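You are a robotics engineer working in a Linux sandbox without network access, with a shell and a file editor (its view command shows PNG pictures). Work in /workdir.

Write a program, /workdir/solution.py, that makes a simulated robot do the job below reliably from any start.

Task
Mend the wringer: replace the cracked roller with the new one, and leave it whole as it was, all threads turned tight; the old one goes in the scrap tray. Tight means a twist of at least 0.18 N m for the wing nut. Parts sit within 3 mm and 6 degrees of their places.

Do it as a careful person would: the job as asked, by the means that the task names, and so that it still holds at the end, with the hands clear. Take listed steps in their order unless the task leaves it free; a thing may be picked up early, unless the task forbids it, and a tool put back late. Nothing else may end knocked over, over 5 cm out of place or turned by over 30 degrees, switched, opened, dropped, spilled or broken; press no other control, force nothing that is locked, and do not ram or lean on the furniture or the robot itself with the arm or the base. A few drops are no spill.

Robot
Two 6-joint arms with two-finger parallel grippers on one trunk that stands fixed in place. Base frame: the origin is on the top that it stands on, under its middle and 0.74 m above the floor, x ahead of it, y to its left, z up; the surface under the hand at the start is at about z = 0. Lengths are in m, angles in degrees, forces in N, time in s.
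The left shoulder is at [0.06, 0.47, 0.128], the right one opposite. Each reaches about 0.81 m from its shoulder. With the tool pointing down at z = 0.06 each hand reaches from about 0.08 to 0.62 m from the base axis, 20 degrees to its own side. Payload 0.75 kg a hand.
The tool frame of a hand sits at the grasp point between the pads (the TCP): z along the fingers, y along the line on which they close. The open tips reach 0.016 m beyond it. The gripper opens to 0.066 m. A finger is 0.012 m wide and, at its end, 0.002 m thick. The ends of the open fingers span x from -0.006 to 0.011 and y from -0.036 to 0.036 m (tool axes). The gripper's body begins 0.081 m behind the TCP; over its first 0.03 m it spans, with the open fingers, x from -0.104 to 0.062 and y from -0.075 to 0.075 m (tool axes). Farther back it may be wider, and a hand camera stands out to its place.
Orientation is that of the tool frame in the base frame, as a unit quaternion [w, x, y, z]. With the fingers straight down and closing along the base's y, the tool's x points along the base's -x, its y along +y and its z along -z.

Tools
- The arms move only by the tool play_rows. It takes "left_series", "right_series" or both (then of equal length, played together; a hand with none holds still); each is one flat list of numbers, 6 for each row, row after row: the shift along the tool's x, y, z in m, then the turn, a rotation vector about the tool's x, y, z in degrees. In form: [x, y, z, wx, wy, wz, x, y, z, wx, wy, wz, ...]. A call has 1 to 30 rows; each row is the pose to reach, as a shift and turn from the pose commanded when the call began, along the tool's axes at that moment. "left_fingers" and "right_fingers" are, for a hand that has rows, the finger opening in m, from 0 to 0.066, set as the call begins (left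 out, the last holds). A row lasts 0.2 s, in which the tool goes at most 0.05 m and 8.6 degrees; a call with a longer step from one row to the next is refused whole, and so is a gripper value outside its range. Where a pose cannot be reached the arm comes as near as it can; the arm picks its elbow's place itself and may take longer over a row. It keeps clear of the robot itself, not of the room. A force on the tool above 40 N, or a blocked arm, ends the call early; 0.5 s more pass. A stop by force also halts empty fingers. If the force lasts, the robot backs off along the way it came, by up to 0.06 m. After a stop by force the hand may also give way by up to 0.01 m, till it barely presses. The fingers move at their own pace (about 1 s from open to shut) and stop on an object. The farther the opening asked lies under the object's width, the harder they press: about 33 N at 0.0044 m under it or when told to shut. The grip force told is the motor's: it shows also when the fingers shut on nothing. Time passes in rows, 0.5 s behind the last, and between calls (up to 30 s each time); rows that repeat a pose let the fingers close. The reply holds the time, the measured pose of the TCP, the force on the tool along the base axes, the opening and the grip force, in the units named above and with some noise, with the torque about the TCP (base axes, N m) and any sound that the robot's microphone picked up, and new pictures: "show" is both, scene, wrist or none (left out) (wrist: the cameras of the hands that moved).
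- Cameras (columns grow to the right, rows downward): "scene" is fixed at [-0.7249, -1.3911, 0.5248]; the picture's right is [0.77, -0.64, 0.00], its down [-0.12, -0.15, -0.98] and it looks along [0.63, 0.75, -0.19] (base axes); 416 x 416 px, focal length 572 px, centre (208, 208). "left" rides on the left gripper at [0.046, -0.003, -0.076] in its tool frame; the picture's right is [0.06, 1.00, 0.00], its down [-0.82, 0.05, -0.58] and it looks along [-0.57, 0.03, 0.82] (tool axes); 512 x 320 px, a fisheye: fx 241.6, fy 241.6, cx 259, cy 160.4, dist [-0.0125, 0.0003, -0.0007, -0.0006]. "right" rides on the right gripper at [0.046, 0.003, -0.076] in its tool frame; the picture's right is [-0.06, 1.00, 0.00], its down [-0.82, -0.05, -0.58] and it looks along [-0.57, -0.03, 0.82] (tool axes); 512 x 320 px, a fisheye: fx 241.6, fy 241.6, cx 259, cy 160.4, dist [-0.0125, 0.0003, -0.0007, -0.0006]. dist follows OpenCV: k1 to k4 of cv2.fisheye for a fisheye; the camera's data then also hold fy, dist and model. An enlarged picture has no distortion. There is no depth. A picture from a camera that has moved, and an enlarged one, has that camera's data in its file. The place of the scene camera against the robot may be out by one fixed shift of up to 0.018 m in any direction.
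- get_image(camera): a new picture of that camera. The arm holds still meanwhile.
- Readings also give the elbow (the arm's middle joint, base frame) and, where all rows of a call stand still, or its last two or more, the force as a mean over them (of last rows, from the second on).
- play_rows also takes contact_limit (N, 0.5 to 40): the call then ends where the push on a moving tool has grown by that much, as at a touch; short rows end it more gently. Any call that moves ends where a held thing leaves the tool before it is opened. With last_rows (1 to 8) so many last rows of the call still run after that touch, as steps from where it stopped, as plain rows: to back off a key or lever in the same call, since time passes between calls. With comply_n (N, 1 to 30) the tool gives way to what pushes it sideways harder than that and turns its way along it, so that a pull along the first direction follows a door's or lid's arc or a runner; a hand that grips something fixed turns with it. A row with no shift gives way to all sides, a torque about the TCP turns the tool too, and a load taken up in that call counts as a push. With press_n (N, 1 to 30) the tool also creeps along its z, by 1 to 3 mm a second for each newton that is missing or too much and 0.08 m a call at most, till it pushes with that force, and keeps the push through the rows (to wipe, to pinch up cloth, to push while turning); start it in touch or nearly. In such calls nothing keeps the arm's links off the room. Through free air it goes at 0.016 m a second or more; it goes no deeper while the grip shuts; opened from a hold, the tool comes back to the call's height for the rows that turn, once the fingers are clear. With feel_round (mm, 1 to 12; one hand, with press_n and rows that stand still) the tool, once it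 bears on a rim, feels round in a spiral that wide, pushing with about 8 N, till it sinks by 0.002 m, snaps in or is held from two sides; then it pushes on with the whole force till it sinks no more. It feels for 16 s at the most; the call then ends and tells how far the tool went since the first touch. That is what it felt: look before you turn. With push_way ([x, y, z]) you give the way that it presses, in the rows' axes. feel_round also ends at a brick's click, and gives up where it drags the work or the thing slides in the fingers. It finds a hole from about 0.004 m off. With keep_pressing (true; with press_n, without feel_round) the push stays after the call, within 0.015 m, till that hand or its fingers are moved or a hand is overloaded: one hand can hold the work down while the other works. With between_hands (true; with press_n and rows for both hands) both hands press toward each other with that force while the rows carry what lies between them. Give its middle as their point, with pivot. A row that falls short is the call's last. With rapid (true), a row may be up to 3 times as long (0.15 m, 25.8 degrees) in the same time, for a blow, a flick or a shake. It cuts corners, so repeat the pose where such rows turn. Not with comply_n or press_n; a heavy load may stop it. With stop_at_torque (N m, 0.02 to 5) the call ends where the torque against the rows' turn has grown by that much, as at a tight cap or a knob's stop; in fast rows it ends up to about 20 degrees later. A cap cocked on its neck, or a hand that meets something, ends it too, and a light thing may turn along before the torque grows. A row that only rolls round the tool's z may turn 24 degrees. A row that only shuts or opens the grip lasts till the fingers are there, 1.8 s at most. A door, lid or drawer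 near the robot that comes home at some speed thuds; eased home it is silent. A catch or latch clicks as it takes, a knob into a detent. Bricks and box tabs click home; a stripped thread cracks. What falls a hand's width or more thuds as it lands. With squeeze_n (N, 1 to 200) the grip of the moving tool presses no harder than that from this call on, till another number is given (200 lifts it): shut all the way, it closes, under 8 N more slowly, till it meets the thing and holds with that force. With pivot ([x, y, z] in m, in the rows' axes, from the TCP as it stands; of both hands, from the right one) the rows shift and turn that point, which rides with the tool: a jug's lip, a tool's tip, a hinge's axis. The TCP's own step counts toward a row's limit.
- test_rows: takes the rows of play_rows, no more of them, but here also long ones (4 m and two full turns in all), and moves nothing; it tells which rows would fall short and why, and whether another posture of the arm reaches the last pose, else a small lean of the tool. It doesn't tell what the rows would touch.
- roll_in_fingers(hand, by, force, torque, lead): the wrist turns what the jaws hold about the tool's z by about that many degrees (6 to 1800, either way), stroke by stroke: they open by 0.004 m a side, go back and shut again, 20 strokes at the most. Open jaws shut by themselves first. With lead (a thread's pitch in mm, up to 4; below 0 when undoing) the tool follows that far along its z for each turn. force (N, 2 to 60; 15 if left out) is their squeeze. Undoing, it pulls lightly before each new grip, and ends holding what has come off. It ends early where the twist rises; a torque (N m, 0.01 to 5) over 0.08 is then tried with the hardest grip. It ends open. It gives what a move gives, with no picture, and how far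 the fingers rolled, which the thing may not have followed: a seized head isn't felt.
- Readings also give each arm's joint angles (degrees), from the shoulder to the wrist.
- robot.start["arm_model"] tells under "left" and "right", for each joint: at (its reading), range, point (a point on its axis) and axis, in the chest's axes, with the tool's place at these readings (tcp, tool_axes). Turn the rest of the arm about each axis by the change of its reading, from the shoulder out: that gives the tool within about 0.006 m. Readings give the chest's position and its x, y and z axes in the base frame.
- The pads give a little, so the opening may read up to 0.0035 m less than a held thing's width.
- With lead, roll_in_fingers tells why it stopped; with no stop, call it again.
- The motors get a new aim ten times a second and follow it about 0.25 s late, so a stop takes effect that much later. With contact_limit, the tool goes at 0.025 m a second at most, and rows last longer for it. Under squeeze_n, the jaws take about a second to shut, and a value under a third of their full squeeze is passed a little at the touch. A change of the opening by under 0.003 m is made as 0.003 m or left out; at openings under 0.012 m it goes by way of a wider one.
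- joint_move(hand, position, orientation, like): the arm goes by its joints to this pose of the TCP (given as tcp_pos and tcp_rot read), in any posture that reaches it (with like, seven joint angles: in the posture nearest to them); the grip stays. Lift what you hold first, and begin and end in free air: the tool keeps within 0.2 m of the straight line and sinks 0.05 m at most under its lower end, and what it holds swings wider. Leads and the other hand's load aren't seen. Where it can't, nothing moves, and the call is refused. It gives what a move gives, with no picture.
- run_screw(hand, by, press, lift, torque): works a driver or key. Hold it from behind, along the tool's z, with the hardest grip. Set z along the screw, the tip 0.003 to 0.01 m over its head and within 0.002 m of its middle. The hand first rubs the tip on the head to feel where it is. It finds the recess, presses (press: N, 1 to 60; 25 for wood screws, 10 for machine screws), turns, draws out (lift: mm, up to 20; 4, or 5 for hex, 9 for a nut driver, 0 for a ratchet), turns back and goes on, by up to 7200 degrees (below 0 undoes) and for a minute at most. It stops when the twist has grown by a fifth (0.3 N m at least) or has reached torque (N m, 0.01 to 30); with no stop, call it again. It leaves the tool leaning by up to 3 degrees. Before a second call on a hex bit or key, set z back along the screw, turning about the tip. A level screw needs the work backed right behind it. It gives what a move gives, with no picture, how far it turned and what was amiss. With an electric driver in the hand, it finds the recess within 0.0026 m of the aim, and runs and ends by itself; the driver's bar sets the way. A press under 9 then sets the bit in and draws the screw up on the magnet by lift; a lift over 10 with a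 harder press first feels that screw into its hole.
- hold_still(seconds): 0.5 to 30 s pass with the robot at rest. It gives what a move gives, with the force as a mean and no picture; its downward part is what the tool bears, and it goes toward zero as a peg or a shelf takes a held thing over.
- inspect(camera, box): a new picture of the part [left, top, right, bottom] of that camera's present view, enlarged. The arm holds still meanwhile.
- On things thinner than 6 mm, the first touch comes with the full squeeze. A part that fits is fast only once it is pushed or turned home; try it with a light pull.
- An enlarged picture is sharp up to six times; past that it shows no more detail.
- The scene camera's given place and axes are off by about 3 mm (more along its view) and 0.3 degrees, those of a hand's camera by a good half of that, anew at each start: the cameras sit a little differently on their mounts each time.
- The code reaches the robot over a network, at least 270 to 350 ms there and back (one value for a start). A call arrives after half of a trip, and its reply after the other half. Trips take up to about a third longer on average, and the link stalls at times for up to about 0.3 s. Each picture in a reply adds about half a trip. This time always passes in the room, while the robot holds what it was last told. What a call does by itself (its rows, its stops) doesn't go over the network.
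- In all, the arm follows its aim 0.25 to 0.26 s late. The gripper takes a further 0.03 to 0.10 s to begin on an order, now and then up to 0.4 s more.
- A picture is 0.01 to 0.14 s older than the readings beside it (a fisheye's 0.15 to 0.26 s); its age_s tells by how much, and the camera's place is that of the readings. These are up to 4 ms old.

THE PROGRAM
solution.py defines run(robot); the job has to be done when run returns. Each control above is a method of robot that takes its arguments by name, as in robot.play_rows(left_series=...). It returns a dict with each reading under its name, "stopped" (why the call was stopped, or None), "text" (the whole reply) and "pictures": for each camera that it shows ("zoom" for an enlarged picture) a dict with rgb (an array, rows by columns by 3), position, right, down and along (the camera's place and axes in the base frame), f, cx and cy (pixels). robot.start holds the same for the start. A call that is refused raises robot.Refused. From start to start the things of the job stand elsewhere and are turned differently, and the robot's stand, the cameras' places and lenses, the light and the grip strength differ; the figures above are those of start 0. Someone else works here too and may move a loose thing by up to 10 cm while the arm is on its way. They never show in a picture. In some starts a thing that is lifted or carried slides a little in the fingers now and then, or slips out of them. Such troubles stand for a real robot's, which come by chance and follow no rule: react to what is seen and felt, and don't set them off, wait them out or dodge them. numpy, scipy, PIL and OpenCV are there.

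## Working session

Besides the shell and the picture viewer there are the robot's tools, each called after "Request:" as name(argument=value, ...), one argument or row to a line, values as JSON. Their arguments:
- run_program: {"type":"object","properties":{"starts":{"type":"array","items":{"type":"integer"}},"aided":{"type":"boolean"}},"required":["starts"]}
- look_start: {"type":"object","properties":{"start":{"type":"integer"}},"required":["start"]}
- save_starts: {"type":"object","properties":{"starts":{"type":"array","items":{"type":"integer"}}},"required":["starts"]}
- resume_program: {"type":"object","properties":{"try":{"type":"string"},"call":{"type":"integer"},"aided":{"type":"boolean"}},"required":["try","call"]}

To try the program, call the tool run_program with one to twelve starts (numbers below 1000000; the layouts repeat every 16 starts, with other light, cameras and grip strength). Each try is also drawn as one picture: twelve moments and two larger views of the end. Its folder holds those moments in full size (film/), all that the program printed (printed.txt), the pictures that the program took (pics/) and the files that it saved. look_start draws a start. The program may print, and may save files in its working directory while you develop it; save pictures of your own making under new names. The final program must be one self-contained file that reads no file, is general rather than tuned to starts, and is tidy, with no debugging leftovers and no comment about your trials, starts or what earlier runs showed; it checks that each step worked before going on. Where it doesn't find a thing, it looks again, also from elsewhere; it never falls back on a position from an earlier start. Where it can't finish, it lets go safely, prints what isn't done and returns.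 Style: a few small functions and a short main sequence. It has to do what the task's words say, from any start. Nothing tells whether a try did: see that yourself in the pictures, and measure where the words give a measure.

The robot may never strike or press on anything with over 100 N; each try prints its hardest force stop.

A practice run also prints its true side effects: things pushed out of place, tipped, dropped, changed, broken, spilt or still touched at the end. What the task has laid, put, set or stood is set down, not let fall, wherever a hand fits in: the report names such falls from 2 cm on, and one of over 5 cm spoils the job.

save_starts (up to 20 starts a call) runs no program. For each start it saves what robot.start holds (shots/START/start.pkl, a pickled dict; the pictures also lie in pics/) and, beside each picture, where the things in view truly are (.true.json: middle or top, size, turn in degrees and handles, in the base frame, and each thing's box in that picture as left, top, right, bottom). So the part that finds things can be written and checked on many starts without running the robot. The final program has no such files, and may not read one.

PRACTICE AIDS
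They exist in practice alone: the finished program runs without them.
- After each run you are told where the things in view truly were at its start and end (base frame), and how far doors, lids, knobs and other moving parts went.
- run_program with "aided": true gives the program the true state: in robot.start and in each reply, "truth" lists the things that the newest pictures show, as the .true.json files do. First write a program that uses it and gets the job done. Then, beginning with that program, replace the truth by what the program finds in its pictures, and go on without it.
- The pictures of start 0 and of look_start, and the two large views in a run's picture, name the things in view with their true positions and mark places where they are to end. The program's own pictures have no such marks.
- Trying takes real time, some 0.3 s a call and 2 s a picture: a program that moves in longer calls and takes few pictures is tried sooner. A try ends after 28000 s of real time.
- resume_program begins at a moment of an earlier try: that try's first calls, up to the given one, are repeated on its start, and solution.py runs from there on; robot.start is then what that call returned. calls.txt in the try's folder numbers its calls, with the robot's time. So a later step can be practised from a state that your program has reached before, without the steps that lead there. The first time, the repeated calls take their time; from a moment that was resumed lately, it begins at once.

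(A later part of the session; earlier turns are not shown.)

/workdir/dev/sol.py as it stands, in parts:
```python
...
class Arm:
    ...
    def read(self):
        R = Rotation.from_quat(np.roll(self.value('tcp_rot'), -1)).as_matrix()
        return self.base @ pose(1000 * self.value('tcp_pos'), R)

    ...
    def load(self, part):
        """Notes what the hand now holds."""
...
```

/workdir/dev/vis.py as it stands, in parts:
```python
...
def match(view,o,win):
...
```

```bash
cd /workdir; cat dev/src/c_vision.py; cat dev/src/b_shapes.py
```

```text
# ---------------------------------------------------------------- pictures

class View:
    """A picture and its camera; T is the camera's pose."""

    def __init__(self, picture, base=np.eye(4)):
        self.f = np.array([picture['f'], picture.get('fy', picture['f'])])
        self.centre = np.array([picture['cx'], picture['cy']]) - .5
        self.lens = [*picture['dist'][::-1], 1] if picture.get('model') == 'fisheye' else None
        self.T = base @ from_axes(picture['position'], [picture[k] for k in ('right', 'down', 'along')])
        self.log = np.log(cv2.GaussianBlur(picture['rgb'].astype(np.float32), (0, 0), .7) + 12)
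        self.own = []
        self.balance()

    def balance(self):
        """Takes the colour cast out, going by the table."""
        seen, cast = tint(self.log[::4, ::4]).reshape(-1, 3) - COLOURS['table'], np.zeros(3)
        for radius in (.25, .15, .1, .1):
            near = (norm((seen - cast)[:, :2], axis=1) < radius) & (seen[:, 2] > -.7) & (seen[:, 1] - seen[:, 0] > -.17)
            if near.mean() > .08:
                cast = np.median(seen[near], 0)
        self.log -= np.float32([cast[0], 0, cast[1]])

    def project(self, points):
        Q = apply(inv(self.T), points)
        if self.lens is None:
            return self.centre + self.f * Q[..., :2] / np.maximum(Q[..., 2:], .1)
        angle = np.arctan2(norm(Q[..., :2], axis=-1, keepdims=True), Q[..., 2:])
        return self.centre + self.f * unit(Q[..., :2]) * angle * np.polyval(self.lens, np.minimum(angle, 1.4) ** 2)

    def rays(self, pixels):
        m = (pixels - self.centre) / self.f
        angle = radius = norm(m, axis=-1, keepdims=True)
        for _ in range(4):
            angle = np.arctan(radius) if self.lens is None else radius / np.polyval(self.lens, angle ** 2)
        return np.concatenate([unit(m) * np.sin(angle), np.cos(angle)], -1) @ self.T[:3, :3].T

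    def shows(self, pixels):
        inside = ((pixels > 3) & (pixels < np.array(self.log.shape[1::-1]) - 4)).all(-1)
        return inside if self.lens is None else inside & (norm(pixels - self.centre, axis=-1) < 250)


def sample(image, pixels):
    """The image's values at any array of pixel positions."""
    flat = pixels.reshape(-1, 2).astype(np.float32)
    rows = np.pad(flat, ((0, 1000 - len(flat) % 1000), (0, 0))).reshape(-1, 1000, 2)
    values = cv2.remap(image, rows, None, cv2.INTER_LINEAR, borderMode=cv2.BORDER_REPLICATE)
    return values.reshape(-1, *image.shape[2:])[:len(flat)].reshape(pixels.shape[:-1] + image.shape[2:])


def tint(log):
    """Log RGB in the terms of COLOURS."""
    return log @ np.array([[1, 0, 0], [-1, -1, 1], [0, 1, 0]], np.float32)


def across(view, points, tangents):
    """Pixels of edge points, and the edges' normals in the picture."""
    pixels = view.project(points)
    return pixels, unit(view.project(points + .1 * tangents) - pixels)[:, ::-1] * (-1, 1)


def outline(view, things, others):
    """Visible edge points of the things: points, pixels, normals and the colours on both sides."""
    eye, rows = view.T[:3, 3], []
    for number, (T, solid) in enumerate((thing.T, solid) for thing in things for solid in thing.solids):
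        a, b, n1, n2 = (solid.edges @ T[:3, :3].T).transpose(1, 0, 2)
        a, b = a + T[:3, 3], b + T[:3, 3]
        front1, front2 = ((eye - a) * n1).sum(1) > 0, ((eye - a) * n2).sum(1) > 0
        drawn = (front1 != front2) | (front1 & ((n1 * n2).sum(1) < .85))
        length = norm(b - a, axis=1) / norm((a + b) / 2 - eye, axis=1) * view.f[0]
        count = np.minimum(length / 4 + np.arange(len(a)) * .618 % 1, 300).astype(int) * drawn
        edge = np.repeat(np.arange(len(a)), count)
        along = (np.arange(len(edge)) - (np.cumsum(count) - count)[edge] + .5) / count[edge]
        rows.append(np.c_[a[edge] + (b - a)[edge] * along[:, None], unit(b - a)[edge], np.full(len(edge), number)])
    rows = np.vstack(rows)
    rows = rows[view.shows(view.project(rows[:, :3]))]
    points, owner, scene = rows[:, :3], rows[:, 6], [*things, *others, *view.own]
    pixels, normals = across(view, points, rows[:, 3:6])
    rays = np.vstack([unit(points - eye), view.rays(pixels - 2 * normals), view.rays(pixels + 2 * normals)])
    distance, solid = (x.reshape(3, -1) for x in cast(scene, eye, rays))
    keep = (distance[0] > norm(points - eye, axis=1) - .4) & (solid[1:] == owner).any(0)
    colours = np.array([s.colour for thing in scene for s in thing.solids] + ['table'])
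    return points[keep], pixels[keep], normals[keep], colours[solid[1:, keep]]


def find_edges(view, pixels, normals, sides, window):
    """Along each normal, the offset of the best step between the expected colours, and its weight."""
    steps, weights = np.arange(-window - 2.5, window + 2.6, .5), np.array([1, 1, .25])
    line = pixels[:, None] + steps[:, None] * normals[:, None]
    log = sum(sample(view.log, line + k * normals[:, None, ::-1] * (1, -1)) for k in (-1, 0, 1)) / 3
    seen, alike = tint(log) * weights, (sides[0] == sides[1])[:, None]
    before, after = (np.array([COLOURS[c] for c in side]).reshape(-1, 1, 3) * weights for side in sides)
    change = seen[:, 7:-3] - seen[:, 3:-7]
    score = np.where(alike, np.abs(change[..., 2]), (change * unit(after - before)).sum(2))
    for colour, expected, side in ((seen[:, :-10], before, sides[0]), (seen[:, 10:], after, sides[1])):
        score = score * np.exp(-np.minimum(norm(colour - expected, axis=2), .5) ** 2 / .15 * (side != 'any')[:, None])
    row, best = np.arange(len(pixels)), np.argmax(score * np.exp(-.5 * (steps[5:-5] / window) ** 2), 1)
    weight = np.clip(score[row, best] / .06, 0, 1) * (0 < best) * (best < 4 * window) * np.where(alike[:, 0], .5, 1)
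    ramp = np.exp(log[row[:, None], best[:, None] + np.arange(1, 10)])
    rise = (np.diff(ramp, axis=1) * (ramp[:, -1:] - ramp[:, :1])).sum(2)
    rise = np.maximum(rise - .4 * rise.max(1, keepdims=True), 0) + 1e-9
    return steps[best + 5] + rise @ np.arange(-1.75, 2, .5) / rise.sum(1), weight


def solve(residual, x, weight, spread, scale):
    """One robust least-squares step with a prior of zero: the estimate, its information, the residuals."""
    J = np.array([residual(x + e) - residual(x - e) for e in np.eye(len(x)) * .01]).T / .02
    start, step, prior = residual(x), 0 * x, np.diag(np.array(spread, float) ** -2)
    for width in (3, 2, 1.5, 1, 1, 1):
        k = weight / (1 + ((start + J @ step) / scale / width) ** 2) ** 2 / scale ** 2 / 8
        information = J.T @ (J * k[:, None]) + prior
        step = -np.linalg.solve(information, J.T @ (k * start) + prior @ x)
    return x + step, information, start + J @ step


class Fit:
    """Moves things together, by about `spread` in the axes of `frame`, till their edges match the picture.

    Edges are sought within `reach` pixels. motion: what to apply to the poses; T: the first thing's new pose;
    share: the part of the `count` edge points that matches.
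    """

    def __init__(self, view, things, others, frame, spread, reach):
        x, self.motion = np.zeros(6), np.eye(4)
        for window in (w for w in (24, 18, 16, 12, 8, 6, 4, 2.5, 2) if w <= reach):
            points, pixels, normals, sides = outline(view, [t.at(self.motion @ t.T) for t in things], others)
            offset, weight = find_edges(view, pixels, normals, sides, window)
            local = apply(inv(self.motion @ frame), points)

            def residual(x):
                return ((view.project(apply(frame @ twist(x), local)) - pixels) * normals).sum(1) - offset

            x, self.information, miss = solve(residual, x, weight, spread, max(window / 4, .6))
            self.motion = frame @ twist(x) @ inv(frame)
        borders = sides[0] != sides[1]
        self.count = borders.sum()
        self.share = ((np.abs(miss) < 1) & (weight > .3) & borders).sum() / max(self.count, 20)
        self.T = self.motion @ things[0].T


def finger_shift(view, tool, opening):
    """How far the camera sits off its place on the tool, going by the rims of the open fingers."""
    rim = np.array([[(15, 18.5, -20), (7.8, 2.9, 16)], [(-1.9, 0, 16), (-14.9, 3.6, -20)]]) + (0, opening / 2, 0)
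    lines = [(a * (1, s, 1), (b - a) * (1, s, 1), s) for a, b in rim for s in (1, -1)]
    points = np.array([a + d * t for a, d, _ in lines for t in np.linspace(.08, .92, 24)])
    tangents = np.repeat([-s * unit(d) for _, d, s in lines], 24, 0) @ tool[:3, :3].T
    sides, x = np.repeat([['any'], ['finger']], len(points), 1), np.zeros(3)
    for window in (12, 8, 5, 3, 2):
        pixels, normals = across(view, apply(tool, points - x), tangents)
        offset, weight = find_edges(view, pixels, normals, sides, window)

        def residual(x):
            return ((view.project(apply(tool, points - x)) - pixels) * normals).sum(1) - offset

        x = solve(residual, x, weight, [6, 6, 6], max(window / 4, .5))[0]
    return x


def likeness(view, known):
    """At every second pixel: how far the camera sees, and how like each colour it is, unless a known thing is why."""
    seen, scene = tint(view.log[::2, ::2]), [*known, *view.own]
    misfit = {name: (((seen - colour) * (1, 1, .15)) ** 2).sum(2) for name, colour in COLOURS.items() if name != 'any'}
    least = np.min(list(misfit.values()), 0)
    like = {name: np.exp((least - value) / .012) for name, value in misfit.items()}
    pixels = 2. * np.moveaxis(np.indices(least.shape)[::-1], 0, 2)
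    depth, solid = (x.reshape(least.shape) for x in cast(scene, view.T[:3, 3], view.rays(pixels).reshape(-1, 3)))
    depth[~view.shows(pixels) | ((like['finger'] > .9) & (seen[..., 2] < 3.9))] = 0
    floors = np.array([s.floor for thing in scene for s in thing.solids] + [True])[solid]
    like['any'] = (1 - like['table']) * np.where(ndimage.binary_erosion(floors, iterations=2), 1, .6)
    names, new = np.array([s.colour for thing in scene for s in thing.solids] + [''])[solid], 1
    for name in set(names.flat) - {''}:
        new = new * (1 - like[name] * ndimage.binary_dilation(names == name, iterations=2))
    like = {name: np.float32(value * new) for name, value in like.items()}
    return np.float32(np.minimum(depth, 3000)), {**like, 'none': 1 - like['any']}


def marks(thing):
    """Well spread points just under the thing's surface and on the table round it, and their colours.

    The small parts shine, so any colour but that of what they lie on will do for them.
    """
    solids = [s for s in thing.solids if (thing.small or s.colour not in ('steel', 'label')) and s.extent.min() > .5]
    points = [s.middle + (skin([s], max(norm(s.extent) / 12, 2)) - s.middle) * np.maximum(1 - 3 / s.extent, .4)
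              for s in solids]
    colours = np.repeat([s.colour for s in solids], [len(p) for p in points])
    points, above = apply(thing.T, np.vstack(points)), np.array([0, 0, 500])
    first = cast([Thing(solids, thing.T)], above, unit(points - above))[1]
    shown = np.array([s.colour for s in solids])[first] == colours
    points, colours, distance, chosen = points[shown], np.where(thing.small, 'any', colours[shown]), np.inf, [0]
    while len(chosen) < (20 if thing.small else 60):
        distance = np.minimum(distance, norm(points - points[chosen[-1]], axis=1))
        chosen.append(distance.argmax())
    low, high = points.min(0) - 14, points.max(0) + 14
    ring = [(low + (high - low) * (i / 4, j / 4, 0)) * (1, 1, 0)
            for i, j in product(range(5), repeat=2) if {i, j} & {0, 4}]
    return np.vstack([points[chosen], ring]), [*colours[chosen], *['none' if thing.small else 'table'] * len(ring)]


class Evidence:
    """What several views tell of the colours over a level patch, besides the known things."""
    CELL = 4

    def __init__(self, views, known, centre, reach):
        self.xs, self.ys = (np.arange(c - r, c + r, self.CELL) for c, r in zip(centre, reach))
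        self.maps, self.levels, self.height = [(view, *likeness(view, known)) for view in views], {}, centre[2]

    def level(self, z, colour):
        """The evidence for a colour at a height; what no view shows counts a little."""
        if (z, colour) not in self.levels:
            points = np.stack(np.meshgrid(self.xs, self.ys, [self.height + z], indexing='ij'), -1)[:, :, 0]
            total, count = .03, .1
            for view, depth, like in self.maps:
                pixels = view.project(points)
                visible = view.shows(pixels) & (norm(points - view.T[:3, 3], axis=2) < sample(depth, pixels / 2) + 8)
                total, count = total + visible * sample(like[colour], pixels / 2), count + visible
            self.levels[z, colour] = np.float32(total / count)
        return self.levels[z, colour]

    def at(self, points, colour):
        """The evidence for a colour on the table under the points."""
        return sample(self.level(0, colour), (points[:, 1::-1] - (self.ys[0], self.xs[0])) / self.CELL)

    def score(self, points, colours):
        """For each place on the grid, the mean evidence at the points shifted there."""
        total = 0
        for (x, y, z), colour in zip(points, colours):
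            level = self.level(z // 8 * 8 + 4 if z < 48 else z // 16 * 16 + 8, colour)
            total = total + cv2.warpAffine(level, np.c_[np.eye(2), [-y / self.CELL, -x / self.CELL]], level.shape[::-1])
        return total / len(points)

    def best(self, thing, count):
        """The likeliest poses of a thing in each of its rests, with their scores; for a small one, at three places."""
        scores = np.array([[self.score(points @ rot([0, 0, yaw]).T, colours).ravel() for yaw in thing.yaws]
                           for points, colours in (marks(thing.at(rest)) for rest in thing.rests)])
        grid, least, found = np.array(list(product(self.xs, self.ys, [self.height]))), max(.35, scores.max() - .25), []
        for _ in range(3 if thing.small else 1):
            near = norm(grid - grid[scores.max((0, 1)).argmax()], axis=1) < (30 if thing.small else np.inf)
            for rest, rows in zip(thing.rests, scores[..., near]):
                chosen = []
                for k in np.argsort(-rows.max(1)):
                    T, score = upright(grid[near][rows[k].argmax()], thing.yaws[k]) @ rest, rows[k].max()
                    if len(chosen) < count and score > least and all(np.abs(gap(T, c[0])).max() > 16 for c in chosen):
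                        chosen.append((T, score))
                found += chosen
            scores[..., near] = 0
        return found
# ---------------------------------------------------------------- shapes

# Logarithms of red/green, blue/green and green.
COLOURS = dict(table=(-.13, .07, 5.1), wood=(.26, -.38, 5.0), brass=(.27, -.62, 4.7), red=(.81, -.11, 4.3),
               cream=(.04, -.13, 5.3), cracked=(.28, -.35, 4.6), finger=(.04, -.05, 3.8), label=(.15, -.5, 4.95),
               green=(-.27, -.19, 4.3), steel=(0, -.02, 4.9), brown=(.25, -.1, 3.9), paper=(.04, -.06, 5.3),
               any=(.04, -.05, 5.0))


class Solid:
    """A convex body of one colour; a floor is one that small things may fall onto."""

    def __init__(self, colour, points):
        self.colour, self.points = colour, np.array(points, float)
        hull = ConvexHull(self.points)
        self.faces, normals = hull.simplices, hull.equations[:, :3]
        self.planes = np.unique(hull.equations.round(6) + 0.0, axis=0)
        self.middle = self.points.mean(0)
        self.extent = np.abs(self.points - self.middle).max(0)
        self.floor = colour != 'paper' and self.points[:, 2].min() == 0 and self.points[:, 2].max() < 9
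        self.edges = np.array([[*self.points[np.delete(face, k)], normals[i], normals[j]]
                               for i, face in enumerate(self.faces) for k, j in enumerate(hull.neighbors[i])
                               if j > i and normals[i] @ normals[j] < .99999])

    def hit(self, origin, rays):
        """Distance along each ray to the body."""
        distance, m = np.full(len(rays), np.inf), self.middle - origin
        near = np.flatnonzero(m @ m - (rays @ m) ** 2 < self.extent @ self.extent)
        slope = rays[near] @ self.planes[:, :3].T + 1e-12
        t = -(self.planes[:, :3] @ origin + self.planes[:, 3]) / slope
        enter, leave = np.where(slope < 0, t, 0).max(1), np.where(slope > 0, t, np.inf).min(1)
        distance[near] = np.where((0 < enter) & (enter < leave), enter, np.inf)
        return distance


def box(colour, xs, ys, zs):
    return Solid(colour, [(x, y, z) for x in xs for y in ys for z in zs])


def prism(colour, axis, span, corners):
    return Solid(colour, [np.insert(np.array(c, float), axis, h) for h in span for c in corners])


def lathe(colour, axis, centre, profile):
    angle = np.radians(np.arange(0, 360, 12))
    ring = np.c_[np.cos(angle), np.sin(angle)]
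    return Solid(colour, np.vstack([np.insert(centre + r * ring, axis, h, axis=1) for h, r in profile]))


STUD_Y, STUD_TOP, THREAD_START, BAR_TOP, PITCH = 160, 184.5, 180.7, 173, 1.25


def frame_shape():
    solids = [Solid('green', [(a * (55 - c), b * (175.3 - c), z) for a in (1, -1) for b in (1, -1)
                              for c, z in ((0, 0), (0, 5.1), (1.5, 6.6))]),
              box('label', (-49.2, -32.7), (-45, 45), (6.6, 6.9)),
              lathe('cream', 1, (0, 55.3), [(-115, 21), (-113, 23.2), (113, 23.2), (115, 21)]),
              lathe('green', 1, (0, 55.3), [(-179, 43), (-181, 45), (-187.5, 45), (-189.5, 43)])]
    for s in (1, -1):
        cheek, lip = (118 * s, 142 * s), (118 * s, 121 * s)
        for f in (1, -1):
            jaws = [(cheek, [(12.5, 6.6), (46, 6.6), (26, 96.5), (12.5, 96.5)]),
                    (cheek, [(12.5, 96.5), (26, 96.5), (22, 127.5), (16.5, 127.5), (12.5, 121.5)]),
                    (lip, [(8.5, 96.5), (16.5, 96.5), (16.5, 127.5), (8.5, 119)])]
            solids += [*(prism('green', 1, span, np.multiply(corners, (f, 1))) for span, corners in jaws),
                       lathe('steel', 2, (40 * f, 95 * s), [(6.6, 7.5), (7.6, 7.5)])]
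        solids += [prism('green', 0, (-20, 20), np.multiply([(142, 6.6), (156.6, 6.6), (156.6, 127.5), (144.5, 127.5),
                                                             (142, 123.5)], (s, 1))),
                   box('green', (-12.5, 12.5), cheek, (6.6, 96.5)),
                   lathe('green', 2, (0, STUD_Y * s), [(6.6, 11.3), (127, 11.3), (157, 7.6)]),
                   lathe('steel', 2, (0, STUD_Y * s), [(157, 4), (STUD_TOP - 1.5, 4), (STUD_TOP, 2.7)])]
    return solids


def nut_shape():
    wing = [(7, 1.5), (16, 3), (23, 12), (21.5, 22), (15, 22), (7, 10)]
    return [lathe('brass', 2, (0, 0), [(0, 9), (10, 9)]), lathe('brass', 2, (0, 0), [(10, 4.3), (10.05, 4.3)]),
            *(prism('brass', 0, (-2.2, 2.2), np.multiply(wing, (s, 1))) for s in (1, -1))]


def bar_shape():
    return [box('wood', (-17, 17), (-180, 180), (-8, 8))]


def bearing_shape():
    return [box('brown', (-12, 12), (-10, 10), (0, 26)), lathe('steel', 2, (0, 0), [(26, 8.3), (50.5, 8.3)]),
            lathe('steel', 2, (0, 0), [(50.5, 9), (52, 9)])]


def roller_shape(colour):
    return [lathe(colour, 1, (0, 0), [(-114.5, 21), (-112.5, 23), (112.5, 23), (114.5, 21)]),
            lathe('steel', 1, (0, 0), [(-139.5, 5), (139.5, 5)])]


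def tray_shape():
    return [box('red', (-55, 55), (-165, 165), (0, 4)),
            *(box('red', (52 * s, 55 * s), (-165, 165), (4, 30)) for s in (1, -1)),
            *(box('red', (-55, 55), (162 * s, 165 * s), (4, 30)) for s in (1, -1))]


def cradle_shape():
    return [box('wood', (-30, 30), (-145, 145), (0, 8)),
            *(box('wood', (-20, 20), (122 * s, 134 * s), (8, 42)) for s in (1, -1))]


def leaflet_shape():
    return [prism('paper', 1, (-210, 210), [(-96.5, 0), (-95.5, 0), (56, 265)]),
            box('paper', (-95, 96.5), (-210, 210), (0, 1))]


def robot_shape():
    """The mast and the arms' feet, in the robot's base frame."""
    return [lathe('finger', 2, (0, 0), [(0, 50), (130, 48), (600, 20)]),
            *(lathe('finger', 2, (60, 470 * s), [(0, 105), (20, 105), (170, 60)]) for s in (1, -1))]


def finger_shape(opening):
    corners = np.array([(-1.9, 0, 16), (7.8, 0, 16), (-1.9, 2.9, 16), (7.8, 2.9, 16),
                        (-27.5, 7, -55), (22, 7, -55), (-27.5, 34, -55), (22, 34, -55)]) + (0, opening / 2, 0)
    return [Solid('finger', corners * (1, s, 1)) for s in (1, -1)]


def hand_shape(opening):
    return [*finger_shape(opening),
            *(box('finger', (-28, 22), (s * opening / 2, s * (opening / 2 + 36)), (-81, -55)) for s in (1, -1)),
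            box('finger', (-32, 32), (-75, 75), (-108, -81)), box('finger', (30, 62), (-18, 18), (-105, -64)),
            box('finger', (-104, -32), (-34, 34), (-160, -100)), box('finger', (-36, 36), (-36, 36), (-230, -108))]


def skin(solids, spacing):
    """Points over the surfaces of the solids."""
    points = []
    for solid in solids:
        for corners in solid.points[solid.faces]:
            n = int(norm(corners - np.roll(corners, 1, 0), axis=1).max() / spacing) + 1
            i, j = np.tril_indices(n + 1)
            points.append(np.c_[n - i, i - j, j] / n @ corners)
    points = np.vstack(points)
    return points[np.unique((points / spacing * 1.5).round(), axis=0, return_index=True)[1]]


@lru_cache
def hand_points(opening):
    return np.vstack([skin(finger_shape(opening), 7), skin(hand_shape(opening)[2:], 14)])


class Thing:
    """Solids at a pose T. Left alone, it lies on the table in one of its rests, turned by about one of its yaws,
    or on the wringer at one of its perches."""
    name, rests, perches = 'thing', [np.eye(4)], []

    def __init__(self, solids, T=np.eye(4), yaws=range(-90, 90, 5)):
        self.solids, self.T, self.yaws = solids, T, yaws
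        self.small = max(solid.extent.max() for solid in solids) < 30

    def at(self, T):
        return Thing(self.solids, T)


def clear_of(points, things, margin):
    """Whether all the points keep the margin from the things."""
    for thing in things:
        local = apply(inv(thing.T), points)
        low, high = local.min(0) - margin, local.max(0) + margin
        for solid in thing.solids:
            if ((low < solid.middle + solid.extent) & (solid.middle - solid.extent < high)).all():
                near = local[(np.abs(local - solid.middle) < solid.extent + margin).all(1)]
                if (near @ solid.planes[:, :3].T + solid.planes[:, 3] < margin).all(1).any():
                    return False
    return True


def cast(things, origin, rays):
    """Distance to the first solid on each ray, and its number (-1 for none)."""
    distances = np.array([solid.hit(apply(inv(thing.T), origin), rays @ thing.T[:3, :3])
                          for thing in things for solid in thing.solids])
    nearest = distances.min(0)
    return nearest, np.where(np.isfinite(nearest), distances.argmin(0), -1)
```

```bash
cd /workdir; cat dev/src/a_geometry.py; cat dev/dbg.py; cat dev/stub_drop.py; cat dev/ed.py; diff -r dev/src dev/old/src37
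```

```text
"""Mend the wringer: take it apart, scrap the cracked roller, fit the new one, build it up again.

Lengths are in mm and angles in degrees. The world frame is the wringer's: its origin lies on the
table under the wringer's middle, y runs along the rollers away from the handwheel, and z is up.
Things are found by fitting the outlines of their known shapes to the hand cameras' pictures; the
same fits on the wringer's frame calibrate the arms.
"""
from contextlib import suppress
from functools import lru_cache
from itertools import islice, product, takewhile

import cv2
import numpy as np
from numpy.linalg import inv, norm
from scipy import ndimage
from scipy.linalg import block_diag
from scipy.spatial import ConvexHull
from scipy.spatial.transform import Rotation


class Trouble(Exception):
    """A step did not work."""


class Lost(Trouble):
    """A part is not where it was."""


class Unreachable(Trouble):
    """The joints cannot follow a way, so it was not begun."""


# ---------------------------------------------------------------- poses

def rot(vector):
    return Rotation.from_rotvec(np.array(vector, float), degrees=True).as_matrix()


def rotvec(R):
    return Rotation.from_matrix(R).as_rotvec(degrees=True)


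def pose(position=(0, 0, 0), R=np.eye(3)):
    T = np.eye(4)
    T[:3, :3], T[:3, 3] = R, position
    return T


def from_axes(position, axes):
    """Pose from a position in metres and three rounded axes."""
    U, _, V = np.linalg.svd(np.transpose(axes))
    return pose(np.multiply(position, 1000), U @ V)


def twist(x):
    return pose(x[:3], rot(x[3:]))


def upright(position, yaw=0):
    return pose(position, rot([0, 0, yaw]))


def down(position, yaw=0, lean=0):
    """Tool pose with the fingers down; its camera looks toward yaw, and lean swings the tips that way."""
    return pose(position, rot([0, 0, yaw]) @ rot([0, 180 - lean, 0]))


def apply(T, points):
    return np.asarray(points) @ T[:3, :3].T + T[:3, 3]


def gap(A, B):
    """Shift and turn from B to A, in world axes."""
    return np.r_[A[:3, 3] - B[:3, 3], rotvec(A[:3, :3] @ B[:3, :3].T)]


def nudge(T, step):
    return pose(T[:3, 3] + step[:3], rot(step[3:]) @ T[:3, :3])


def raised(T, height):
    return pose([0, 0, height]) @ T


def backed(T, distance):
    return T @ pose([0, 0, -distance])


def heading(T):
    return np.degrees(np.arctan2(-T[0, 1], T[1, 1]))


def tilt_of(T):
    return np.degrees(np.arccos(np.clip(T[2, 2], -1, 1)))


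def wrap(angle, period=360):
    return (angle + period / 2) % period - period / 2


def unit(v):
    return v / np.maximum(norm(v, axis=-1, keepdims=True), 1e-9)


"""dev: debugging helpers round sol.py"""
import sol,json,glob,time
from sol import *
from rec import Rec,load,checkpoint,restore
np.set_printoptions(precision=2,suppress=True,linewidth=170)
def draw(view,things,others=(),scale=2):
    im=np.clip(np.exp(view.log)-12,0,255).astype(np.uint8)[...,::-1]
    im=cv2.resize(im,None,fx=scale,fy=scale,interpolation=cv2.INTER_CUBIC)
    if things:
        P,u,N,s=outline(view,things,others)
        for p,a,b in zip(u,*s): cv2.circle(im,tuple(np.round(((p+.5)*scale-.5)*8).astype(int).tolist()),7,(255,0,255) if a!=b else (0,255,255),-1,cv2.LINE_AA,3)
    return im
def grid(ims,cols,out='/workdir/dev/m.png',h=None):
    H=h or max(i.shape[0] for i in ims)
    ims=[cv2.resize(i,(int(i.shape[1]*H/i.shape[0]),H),interpolation=cv2.INTER_AREA if H<i.shape[0] else cv2.INTER_CUBIC) for i in ims]
    W=max(i.shape[1] for i in ims); ims=[np.pad(i,((0,0),(0,W-i.shape[1]),(0,0))) for i in ims]
    while len(ims)%cols: ims.append(np.zeros_like(ims[0]))
    cv2.imwrite(out,np.vstack([np.hstack(ims[k:k+cols]) for k in range(0,len(ims),cols)]))
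def picfile(f):
    p=json.load(open(f+'.json')); p['rgb']=cv2.imread(f+'.png')[...,::-1].copy(); return p
def zoom(robot,cam,base,X,name,half=36):
    u=np.round(View(cam,base).project(np.array(X,float)))
    r=robot.inspect(camera='scene', box=[int(u[0]-half),int(u[1]-half),int(u[0]+half),int(u[1]+half)])
    cv2.imwrite(name+'.png', r['pictures']['zoom']['rgb'][..., ::-1])
def true(robot,base,name,cam='left'):
    return [(apply(base,np.array(t['centre'])*1000),t['yaw'],t.get('tilt')) for t in robot.get_image(camera=cam).get('truth',[]) if t['name']==name]
def replay(run,ck,lo,hi,src=None):
    """yields (n,arm,view,entry) for hand pictures, with the calibration of a checkpoint"""
    class R:
        def __getattr__(s,k): return lambda **kw: s.r
    rb=Rec.__new__(Rec); rb.r=R(); b=restore(rb,src or run,ck)[0]; fake=R()
    for a in b.arms.values(): a.robot=fake
    for e in load(run):
        if 'left_tcp_pos' in e['r']:
            for a in b.arms.values(): a.reply=e['r']
        if lo<=e['n']<=hi and e['name'] in('get_image','inspect') and e['kw']['camera']!='scene':
            a=b.arms[e['kw']['camera']]; fake.r=e['r']; yield e['n'],a,a.look(e['kw'].get('box')),b
class Dev:
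    robot=None; nfit=0
    def fit(s,b,arm,view,thing,fit):
        if s.robot and (fit.share<.6 or not 'nut' in getattr(thing,'name','') or arm.part):
            cv2.imwrite(f'fit_{s.robot.n:04d}.jpg',draw(view,[thing.at(fit.T)],b.around(arm,thing),1.5))
    def bias(s,part,fitting): return np.eye(4)
    def trouble(s,b,t):
        print('!! at call',s.robot and s.robot.n,flush=True)
sol.DEV=DEV=Dev()
def convert(o,robot):
    """a bench of the present classes with the state of a pickled one"""
    class R: start=o.arms[0].robot_start
    b=Bench(R)
    new={t.name:t for t in [*b.nuts,*b.bearings,b.bar,b.old,b.new,b.tray]}
    for a,oa in zip(b.arms,o.arms):
        for key,v in vars(oa).items():
            if key not in('part','robot','chain'): setattr(a,key,v)
        a.chain=Chain(R.start,a.name,a.base); a.part=oa.part and new[oa.part.name]; a.robot=robot
    shapes={2:leaflet_shape,3:cradle_shape}
    b.things=[b.body,b.frame]; b.body.T=o.body.T
    for t in o.things[2:]:
        n=new.get(t.name) or Thing(shapes[len(t.solids)]()); n.T=t.T; b.things.append(n)
    b.bare=o.bare; b.reserved={b.new:b.new,b.bar:b.bar.at(o.reserved[o.bar].T)}
    return b
def restore(robot,run,name,old=restore):
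    import pickle,rec
    o=old(robot,run,name); d=sorted(glob.glob(f'/workdir/runs/{run}*'))[0]
    if not hasattr(o.arms[0],'robot_start'): o.arms[0].robot_start=rec.unpack(pickle.load(open(d+'/log.pkl','rb'))['r'])
    return o
def drive(robot,resume=None,upto=99,then=None):
    """runs the steps with checkpoints; resume=(run,k)"""
    DEV.robot=robot=Rec(robot); k=0; t=time.time()
    if resume:
        k=resume[1]; b=convert(restore(robot,resume[0],str(k)),robot); k=resume[2] if len(resume)>2 else k
        for a in b.arms: a.reply=robot.start
    else: b=Bench(robot)
    out=open('summary.txt','w')
    import contextlib,sys,traceback
    with open('detail.txt','w',buffering=1) as f, contextlib.redirect_stdout(f):
        try:
            for name,action,*args in steps(b)[k:upto]:
                print('##',k,name); action(b,*args); k+=1; checkpoint(robot,str(k),b)
            if then: then(b)
            for arm in b.arms: retire(b,arm)
        except Exception: traceback.print_exc(file=f)
    L=open('detail.txt').read().splitlines()
    print('reached step',k,'calls',robot.n,'real %.0f s'%(time.time()-t),'cpu %.0f'%time.process_time())
    print(' | '.join([l[:130] for l in L if l and l[0] not in ' #=' and not l.startswith('wringer')][-14:]).replace(' | !! at call',' @'))
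class Replay:
    """fake robot: gives the logged replies in order"""
    class Refused(Exception): pass
    def __init__(s,run): s.L=load(run); s.start=s.L[0]['r']; s.k=0; s.n=s.L[0]['n']
    def __getattr__(s,name):
        def call(**kw):
            s.k+=1; e=s.L[s.k]; s.n=e['n']; assert e['name']==name,(e['n'],e['name'],name); return e['r']
        return call
import sys; sys.path.insert(0,'/workdir/dev')
from dbg import *
import drops
def run(robot):
    drops.install(robot,only=['cracked'],p=1)
    def load(self,part,real=drops.load):
        real(self,part)
        if drops.S.left is not None: drops.S.late=True; drops.S.left=drops.S.rng.uniform(30,190)
    Arm.load=load
    drive(robot,upto=8)
def sub(f,a,b,n=1):
    p='/workdir/dev/src/'+f; s=open(p).read(); assert s.count(a)>=1,(f,a[:60]); assert n==0 or s.count(a)==n,(f,a[:60],s.count(a)); open(p,'w').write(s.replace(a,b))
def between(f,a,b,new):
    p='/workdir/dev/src/'+f; s=open(p).read(); i=s.index(a); j=s.index(b,i) if b else len(s); open(p,'w').write(s[:i]+new+s[j:])
diff -r dev/src/d_arm.py dev/old/src37/d_arm.py
200c200,201
<                 part.fall()
---
>                 if part.small:
>                     part.T = upright((*part.T[:2, 3], 0), heading(part.T))
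207d207
<             part.dropped = False
diff -r dev/src/e_bench.py dev/old/src37/e_bench.py
26c26
<     chamfer, mass, tilts, dropped = 0, .05, (0, 8, -8, 16, -16), False
---
>     chamfer, mass, tilts = 0, .05, (0, 8, -8, 16, -16)
48,55d47
< 
<     def fall(self):
<         """Guesses where it has fallen: a small part to the table, a long one at least down to the studs."""
<         height = 0 if self.small else min(self.T[2, 3], STUD_TOP + 10)
<         self.T, self.dropped = upright((*self.T[:2, 3], height), heading(self.T)), True
< 
<     def lies_at(self, places):
<         return any(norm(gap(self.T, T)[:2]) < 38 and abs(gap(self.T, T)[2]) < 10 for T in places)
diff -r dev/src/f_moves.py dev/old/src37/f_moves.py
334c334
<     """Takes the part to one of the poses that the function `goals` gives; one that fell there is set down anew."""
---
>     """Takes the part to one of the poses that the function `goals` gives."""
340c340
<             if part.lies_at(places) and not (stops or part.fitted or bench.holder(part) or part.dropped and failures < 7):
---
>             if not (stops or part.fitted or bench.holder(part)) and any(norm(gap(part.T, T)[:3]) < 30 for T in places):
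diff -r dev/src/g_job.py dev/old/src37/g_job.py
33,34c33
<     count = 12 if way == DO_UP else 8 if T[2, 3] > BAR_TOP + .2 else 30  # a tight nut is broken loose slowly
<     rows = [start @ twist([0, 0, 0, 0, 0, -way * a]) for a in np.linspace(0, angle, count + 1)[1:]]
---
>     rows = [start @ twist([0, 0, 0, 0, 0, -way * a]) for a in np.linspace(0, angle, 9 if way == UNDO else 13)[1:]]
193c192
<     """Slides the roller to the middle of its end play, as the other hand sees it, and lets go of it."""
---
>     """Slides the roller to the middle of its end play, and lets go of it."""
196,201c195,197
<         print('   before', arm.part.T[:3, 3], DEV.robot and DEV.robot.n)  # DEV
<         watch(bench, arm)
<         print('   centre', arm.part.T[:3, 3], arm.value('contact_force'))  # DEV
<         if abs(arm.part.T[1, 3]) < .7:
<             break
<         arm.play([pose((0, -np.clip(arm.part.T[1, 3], -1.5, 1.5), 0)) @ arm.command])
---
>         if abs(arm.part.T[1, 3]) > .7:
>             arm.play([pose((0, -np.clip(arm.part.T[1, 3], -1.5, 1.5), 0)) @ arm.command])
>             print('   centre', arm.part.T[:3, 3], arm.value('contact_force'))  # DEV
222c218
<         if roller.lies_at(in_tray(bench, roller)):
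---
>         if norm(gap(roller.T, in_tray(bench, roller)[0])[:3]) < 30:
```

```bash
cd /workdir; ls runs | tail -20; d=$(ls -d runs/040*305* | head -1); echo $d; ls $d | head -30; grep -n "taking out the pressure bar" -A45 $d/detail.txt | cut -c1-200 | head -90
```

```text
037_start3020
037_start3021
037_start3022
037_start3023
037_start3035
037_start3039
038_start3022
039_start3019
040_start3016
040_start3018
040_start3019
040_start3022
040_start304
040_start305
040_start307
040_start308
040_start310
040_start311
040_start317
040_start319
runs/040_start305
calls.txt
ck_1.pkl
ck_2.pkl
ck_3.pkl
detail.txt
film
film.png
fit_0146.jpg
fit_0147.jpg
fit_0253.jpg
fit_0254.jpg
fit_0271.jpg
fit_0277.jpg
fit_0298.jpg
fit_0319.jpg
fit_0340.jpg
fit_0361.jpg
fit_0382.jpg
fit_0403.jpg
fit_0424.jpg
fit_0445.jpg
fit_0466.jpg
fit_0487.jpg
log.pkl
pics
printed.txt
solution.py
summary.txt
183:## 3 taking out the pressure bar
184-  plan pressure bar right False 10 26 tilt 0 [ 0.  2. 12.] [-17.  17.]
185-   travel left 14  [[-158.0, 323.0, 60.0], [-50.0, 440.0, 300.0]]
186-   travel right 14  [[-195.0, -178.0, 165.0], [0.0, 2.0, 222.0]]
187-   cal right 1 [-0.43 -0.68 -1.31  0.12  0.06  0.07] 0.87 260
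188-   shut pressure bar [-0.54 -0.38 -0.57  0.1   0.1   0.17] 33.2 [2.8 4.  0.5]
189-   cal right 2 [0. 0. 0. 0. 0. 0.] 0.00 0
190-   fit pressure bar [-0.12 -0.5  -1.33 -6.01 -0.03 -0.11] 1.00 279
191-   travel right 14  [[-2.0, 2.0, 240.0], [-120.0, -39.0, 210.0]]
192-   STOP stopped in row 20 (right hand): the held thing left the tool; the commanded pose is now the measured one
193-the pressure bar has slipped out of the fingers
194-!! at call 273
195-   travel right 14  [[-123.0, -39.0, 120.0], [-124.0, -40.0, 200.0]]
196-   cal right 2 [-0.18  0.1   0.05  0.06  0.07 -0.13] 0.66 400
197-   travel right 14  [[-124.0, -42.0, 203.0], [-124.0, -40.0, 200.0]]
198-   cal right 1 [ 0.14 -0.   -0.21 -0.06 -0.04  0.1 ] 0.93 164
199-   fit thing [ 2.06  5.23  0.12  0.01  0.   -0.25] 0.94 65
200-   fit scrap tray [ 1.03  1.21 -0.03  0.    0.    0.59] 0.86 88
201-   fit thing [-0.07  0.26  0.   -0.   -0.    0.14] 0.40 13
202-   fit new roller [-1.21 -0.01 -0.01  0.   -0.   -0.16] 0.71 49
203-   fit thing [0.26 1.91 0.04 0.   0.   0.18] 1.00 49
204-   fit scrap tray [ 0.  0.  0.  0. -0.  0.] 0.00 0
205-   fit thing [-0.92 -0.15 -0.02 -0.   -0.    0.36] 0.95 37
206-   fit new roller [ 0.4  -1.2  -0.03 -0.   -0.    0.18] 0.82 57
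207-   travel left 14  [[-49.0, 438.0, 298.0], [-10.0, 230.0, 300.0]]
208-   cal left 2 [-0.31 -0.23 -0.24  0.15 -0.24 -0.03] 0.68 416
209-   travel left 14  [[-10.0, 229.0, 302.0], [-100.0, 170.0, 300.0]]
210-   cal left 2 [ 0.12  0.2  -0.31 -0.01 -0.05 -0.04] 0.51 344
211-   travel left 14  [[-101.0, 171.0, 298.0], [-50.0, 440.0, 300.0]]
212-   cal left 2 [ 0.44 -0.05  0.04  0.14 -0.03 -0.08] 0.62 240
213-   travel left 14  [[-50.0, 440.0, 301.0], [110.0, 550.0, 300.0]]
214-   cal left 1 [ 0.21 -0.24 -0.21  0.03 -0.06 -0.06] 0.98 57
215-   travel right 14  [[-122.0, -39.0, 201.0], [-10.0, -108.0, 300.0]]
216-   cal right 1 [-0.01 -0.1  -0.28 -0.03  0.08 -0.03] 0.76 482
217-   travel right 14  [[-9.0, -109.0, 304.0], [-101.0, -49.0, 300.0]]
218-   cal right 2 [-0.08  0.14 -0.42 -0.    0.02  0.05] 0.70 331
219-   travel right 14  [[-101.0, -48.0, 300.0], [-50.0, -319.0, 300.0]]
220-   cal right 1 [-1.27  0.26 -0.64 -0.14 -0.04  0.03] 0.87 261
221-   travel right 14  [[-54.0, -320.0, 296.0], [111.0, -428.0, 300.0]]
222-   cal right 1 [ 0.4   0.25  0.07 -0.06  0.12  0.06] 0.90 128
223-   search pressure bar 2 [-123.89  -39.87   91.32] [0. 0. 1.] 0.6775428698749516
224-   travel left 14  [[109.0, 551.0, 300.0], [-50.0, 440.0, 300.0]]
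225-   travel right 14  [[116.0, -429.0, 297.0], [-170.0, 0.0, 300.0]]
226-   cal right 2 [-0.65 -0.23  0.43  0.05  0.07 -0.12] 0.60 439
227-   travel right 14  [[-174.0, -0.0, 309.0], [-138.0, -22.0, 200.0]]
228-   cal right 1 [-0.06 -0.43 -0.2  -0.03  0.02 -0.01] 0.79 217
```

```bash
cd /workdir/dev; cat > t55.py <<'EOF'
from dbg import *
import sys
L=load(sys.argv[1]); lo,hi=int(sys.argv[2]),int(sys.argv[3]); h=sys.argv[4]
for e in L:
    if lo<=e['n']<=hi:
        r=e['r']
        print(e['n'],e['name'],len(e['kw'].get(h+'_series',[]))//6,np.array(r.get(h+'_tcp_pos',0))*1000,r.get(h+'_contact_force'),r.get(h+'_wrist_torque'),r.get(h+'_grip_width'),r.get('stopped'))
        for t in r.get('truth',[]) or []:
            if sys.argv[5] in t['name']: print('      ',t['name'],np.array(t['centre'])*1000,t['yaw'],t.get('tilt'))
EOF
python3 t55.py 040_start305 262 278 right bar
```

```text
262 play_rows 0 [ 112.5 -238.1   60.3] [0.9, -0.1, -0.6] [0.03, -0.02, 0.01] 0.045 None
       pressure bar [310. -60. 165.] -90.0 0
263 play_rows 17 [308.2 -58.1 223.8] [-1.7, -1.7, -0.2] [-0.04, 0.03, 0.0] 0.0598 None
       pressure bar [310. -60. 165.] -90.0 0
264 get_image 0 0 None None None None
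       pressure bar [310. -60. 165.] -90.0 0
265 play_rows 11 [310.3 -55.5 178.7] [0.4, 1.4, -0.3] [0.06, -0.04, 0.04] 0.0598 None
       pressure bar [310. -60. 165.] -90.0 0
266 play_rows 7 [308.3 -56.6 181.7] [4.0, 6.4, 1.4] [-0.06, -0.05, 0.0] 0.0598 None
       pressure bar [310. -60. 165.] -90.0 0
267 play_rows 5 [308.2 -57.5 177.6] [2.2, 3.0, 0.5] [-0.03, -0.08, -0.01] 0.0598 None
       pressure bar [310. -60. 165.] -90.0 0
268 play_rows 1 [308.2 -57.6 177.6] [2.8, 4.0, 0.5] [-0.02, 0.0, -0.01] 0.0332 None
       pressure bar [310. -60. 165.] -90.0 0
269 play_rows 8 [307.2 -58.8 199.1] [0.1, 0.8, -1.4] [-0.02, 0.02, -0.04] 0.0332 None
       pressure bar [309. -61. 186.] -90.0 1
270 play_rows 8 [307.  -57.4 216.5] [-0.9, 1.6, -4.3] [-0.06, -0.11, -0.15] 0.0332 None
       pressure bar [309. -59. 204.] -90.0 6
271 get_image 0 0 None None None None
       pressure bar [309. -59. 204.] -90.0 6
272 play_rows 25 [184.8 -98.  105.3] [-0.8, -0.6, -2.4] [0.05, 0.01, 0.04] 0.0 stopped in row 20 (right hand): the held thing left the tool; the commanded pose is now the measured one
       pressure bar [212. -13. 122.] -130.0 30
273 hold_still 0 [185.1 -97.9 106.7] [-0.2, 0.6, -3.4] [0.06, 0.01, 0.02] 0.0 None
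       pressure bar [212. -13. 122.] -130.0 30
274 play_rows 15 [ 184.8 -101.5  204.3] [-1.8, -3.6, -2.3] [0.04, -0.05, 0.05] 0.066 None
       pressure bar [212. -13. 122.] -130.0 30
275 get_image 0 0 None None None None
       pressure bar [212. -13. 122.] -130.0 30
276 play_rows 16 [186.2 -98.5 201.8] [-0.6, 0.0, -0.7] [0.03, 0.0, -0.03] 0.066 None
       pressure bar [212. -13. 122.] -130.0 30
277 get_image 0 0 None None None None
       pressure bar [212. -13. 122.] -130.0 30
278 play_rows 0 [186.2 -98.4 202.2] [-0.3, -0.8, -0.4] [0.06, 0.02, -0.01] 0.066 None
       pressure bar [212. -13. 122.] -130.0 30
```

View /workdir/runs/040_start305/film.png

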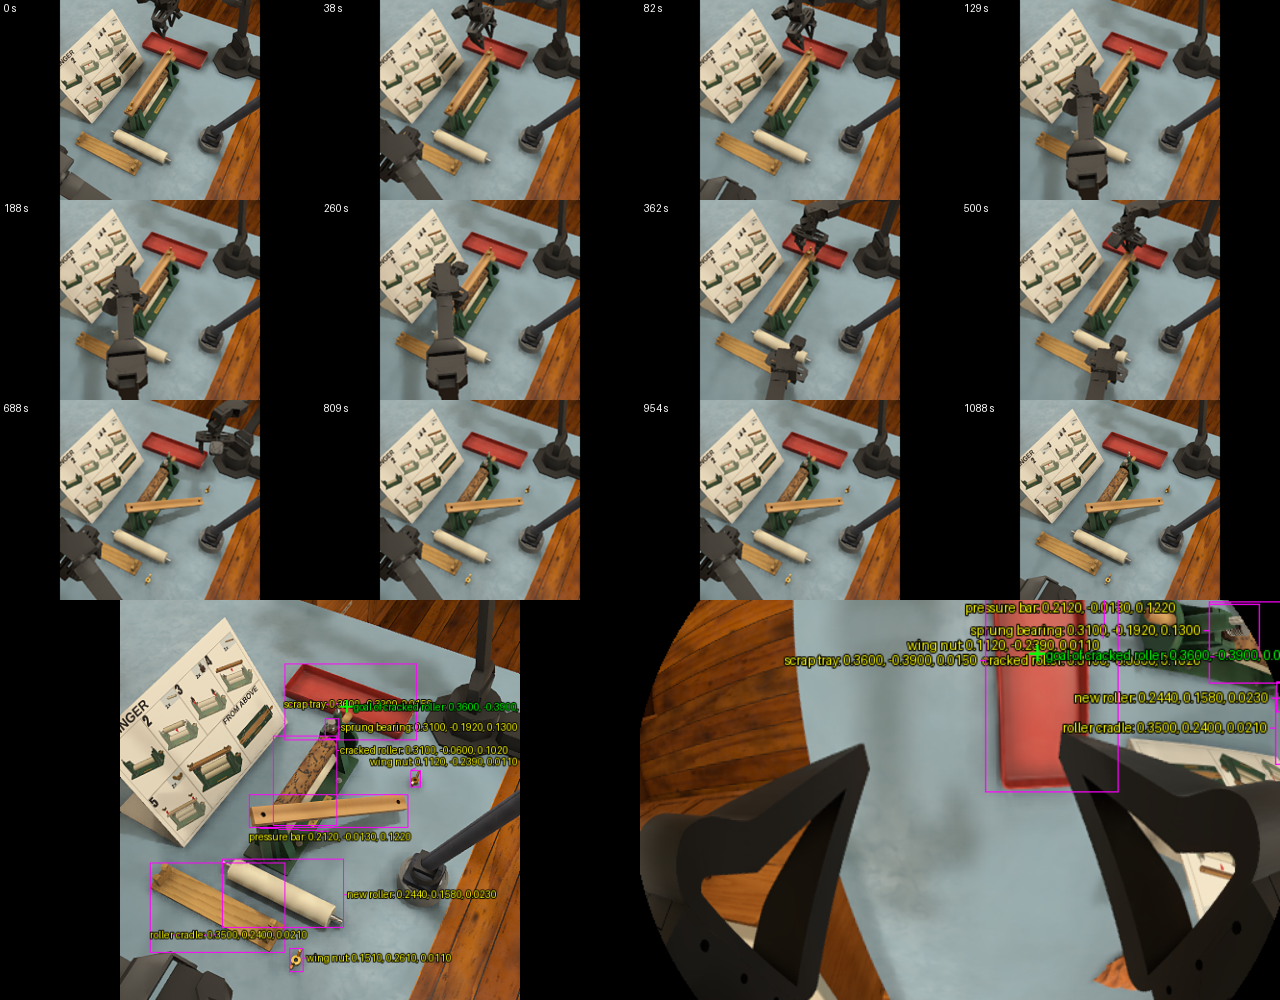

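```bash
cd /workdir/dev; cat > t56.py <<'EOF'
import glob,re,numpy as np
out={}
for f in sorted(glob.glob('/workdir/runs/*/detail.txt')):
    L=open(f).read().splitlines()
    for i,l in enumerate(L):
        m=re.match(r'\s+shut (pressure bar|cracked roller|new roller)',l)
        if m:
            step=[x for x in L[:i] if x.startswith('##')]
            for l2 in L[i+1:i+5]:
                m2=re.match(r'\s+fit '+m.group(1)+r' \[(.*?)\] (\S+) (\d+)',l2)
                if m2:
                    v=np.array(m2.group(1).split(),float)
                    out.setdefault((m.group(1),step[-1][:14] if step else ''),[]).append((f.split('/')[-2],v,float(m2.group(2)),i))
                    break
for k,rows in out.items():
    t=np.array([np.hypot(*r[1][3:5]) for r in rows])
    print(k,len(rows),'tilt pct',np.percentile(t,[50,75,90,97]).round(1))
    for r,x in zip(rows,t):
        if x>2.5 or r[2]<.5: print('    ',r[0],r[1],r[2],r[3])
EOF
python3 t56.py | cut -c1-150 | head -120
```

```text
('pressure bar', '## 3 taking ou') 105 tilt pct [0.2 0.3 0.6 5.8]
     020_start20 [-0.5   1.43 -0.59  7.22 -0.06  0.4 ] 0.99 180
     021_start16 [ 0.18 -1.25 -1.   -4.48 -0.05 -0.41] 0.93 209
     025_start16 [-0.29 -1.53 -1.33 -6.32 -0.01 -0.73] 0.94 301
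     034_start205 [-0.01 -1.82 -1.28 -7.48 -0.08 -0.53] 0.85 188
     040_start305 [-0.12 -0.5  -1.33 -6.01 -0.03 -0.11] 1.0 187
('cracked roller', '## 6 scrapping') 96 tilt pct [0.2 0.4 1.1 2.2]
     033_start1011 [-0.71  0.03  1.19  3.08  0.06 -0.06] 0.99 280
     034_start205 [ 0.36 -0.8   0.51  2.73 -0.01 -0.11] 1.0 280
     040_start3019 [-0.08  0.14  0.89  3.05  0.02 -0.07] 0.97 346
('new roller', '## 7 putting i') 89 tilt pct [0.1 0.2 0.5 1.7]
     027_start72 [ 0.43 -3.73  5.37  2.1  -2.28 -0.07] 0.98 645
     040_start3016 [-0.52 -2.57  4.98  2.22 -2.33 -0.07] 0.97 417
('pressure bar', '## 10 putting ') 69 tilt pct [0.1 0.2 0.2 0.4]
('pressure bar', '') 16 tilt pct [0.1 0.3 0.4 1.2]
('cracked roller', '') 8 tilt pct [0.3 0.4 0.7 0.8]
('new roller', '') 8 tilt pct [0.2 0.3 0.5 0.6]
```

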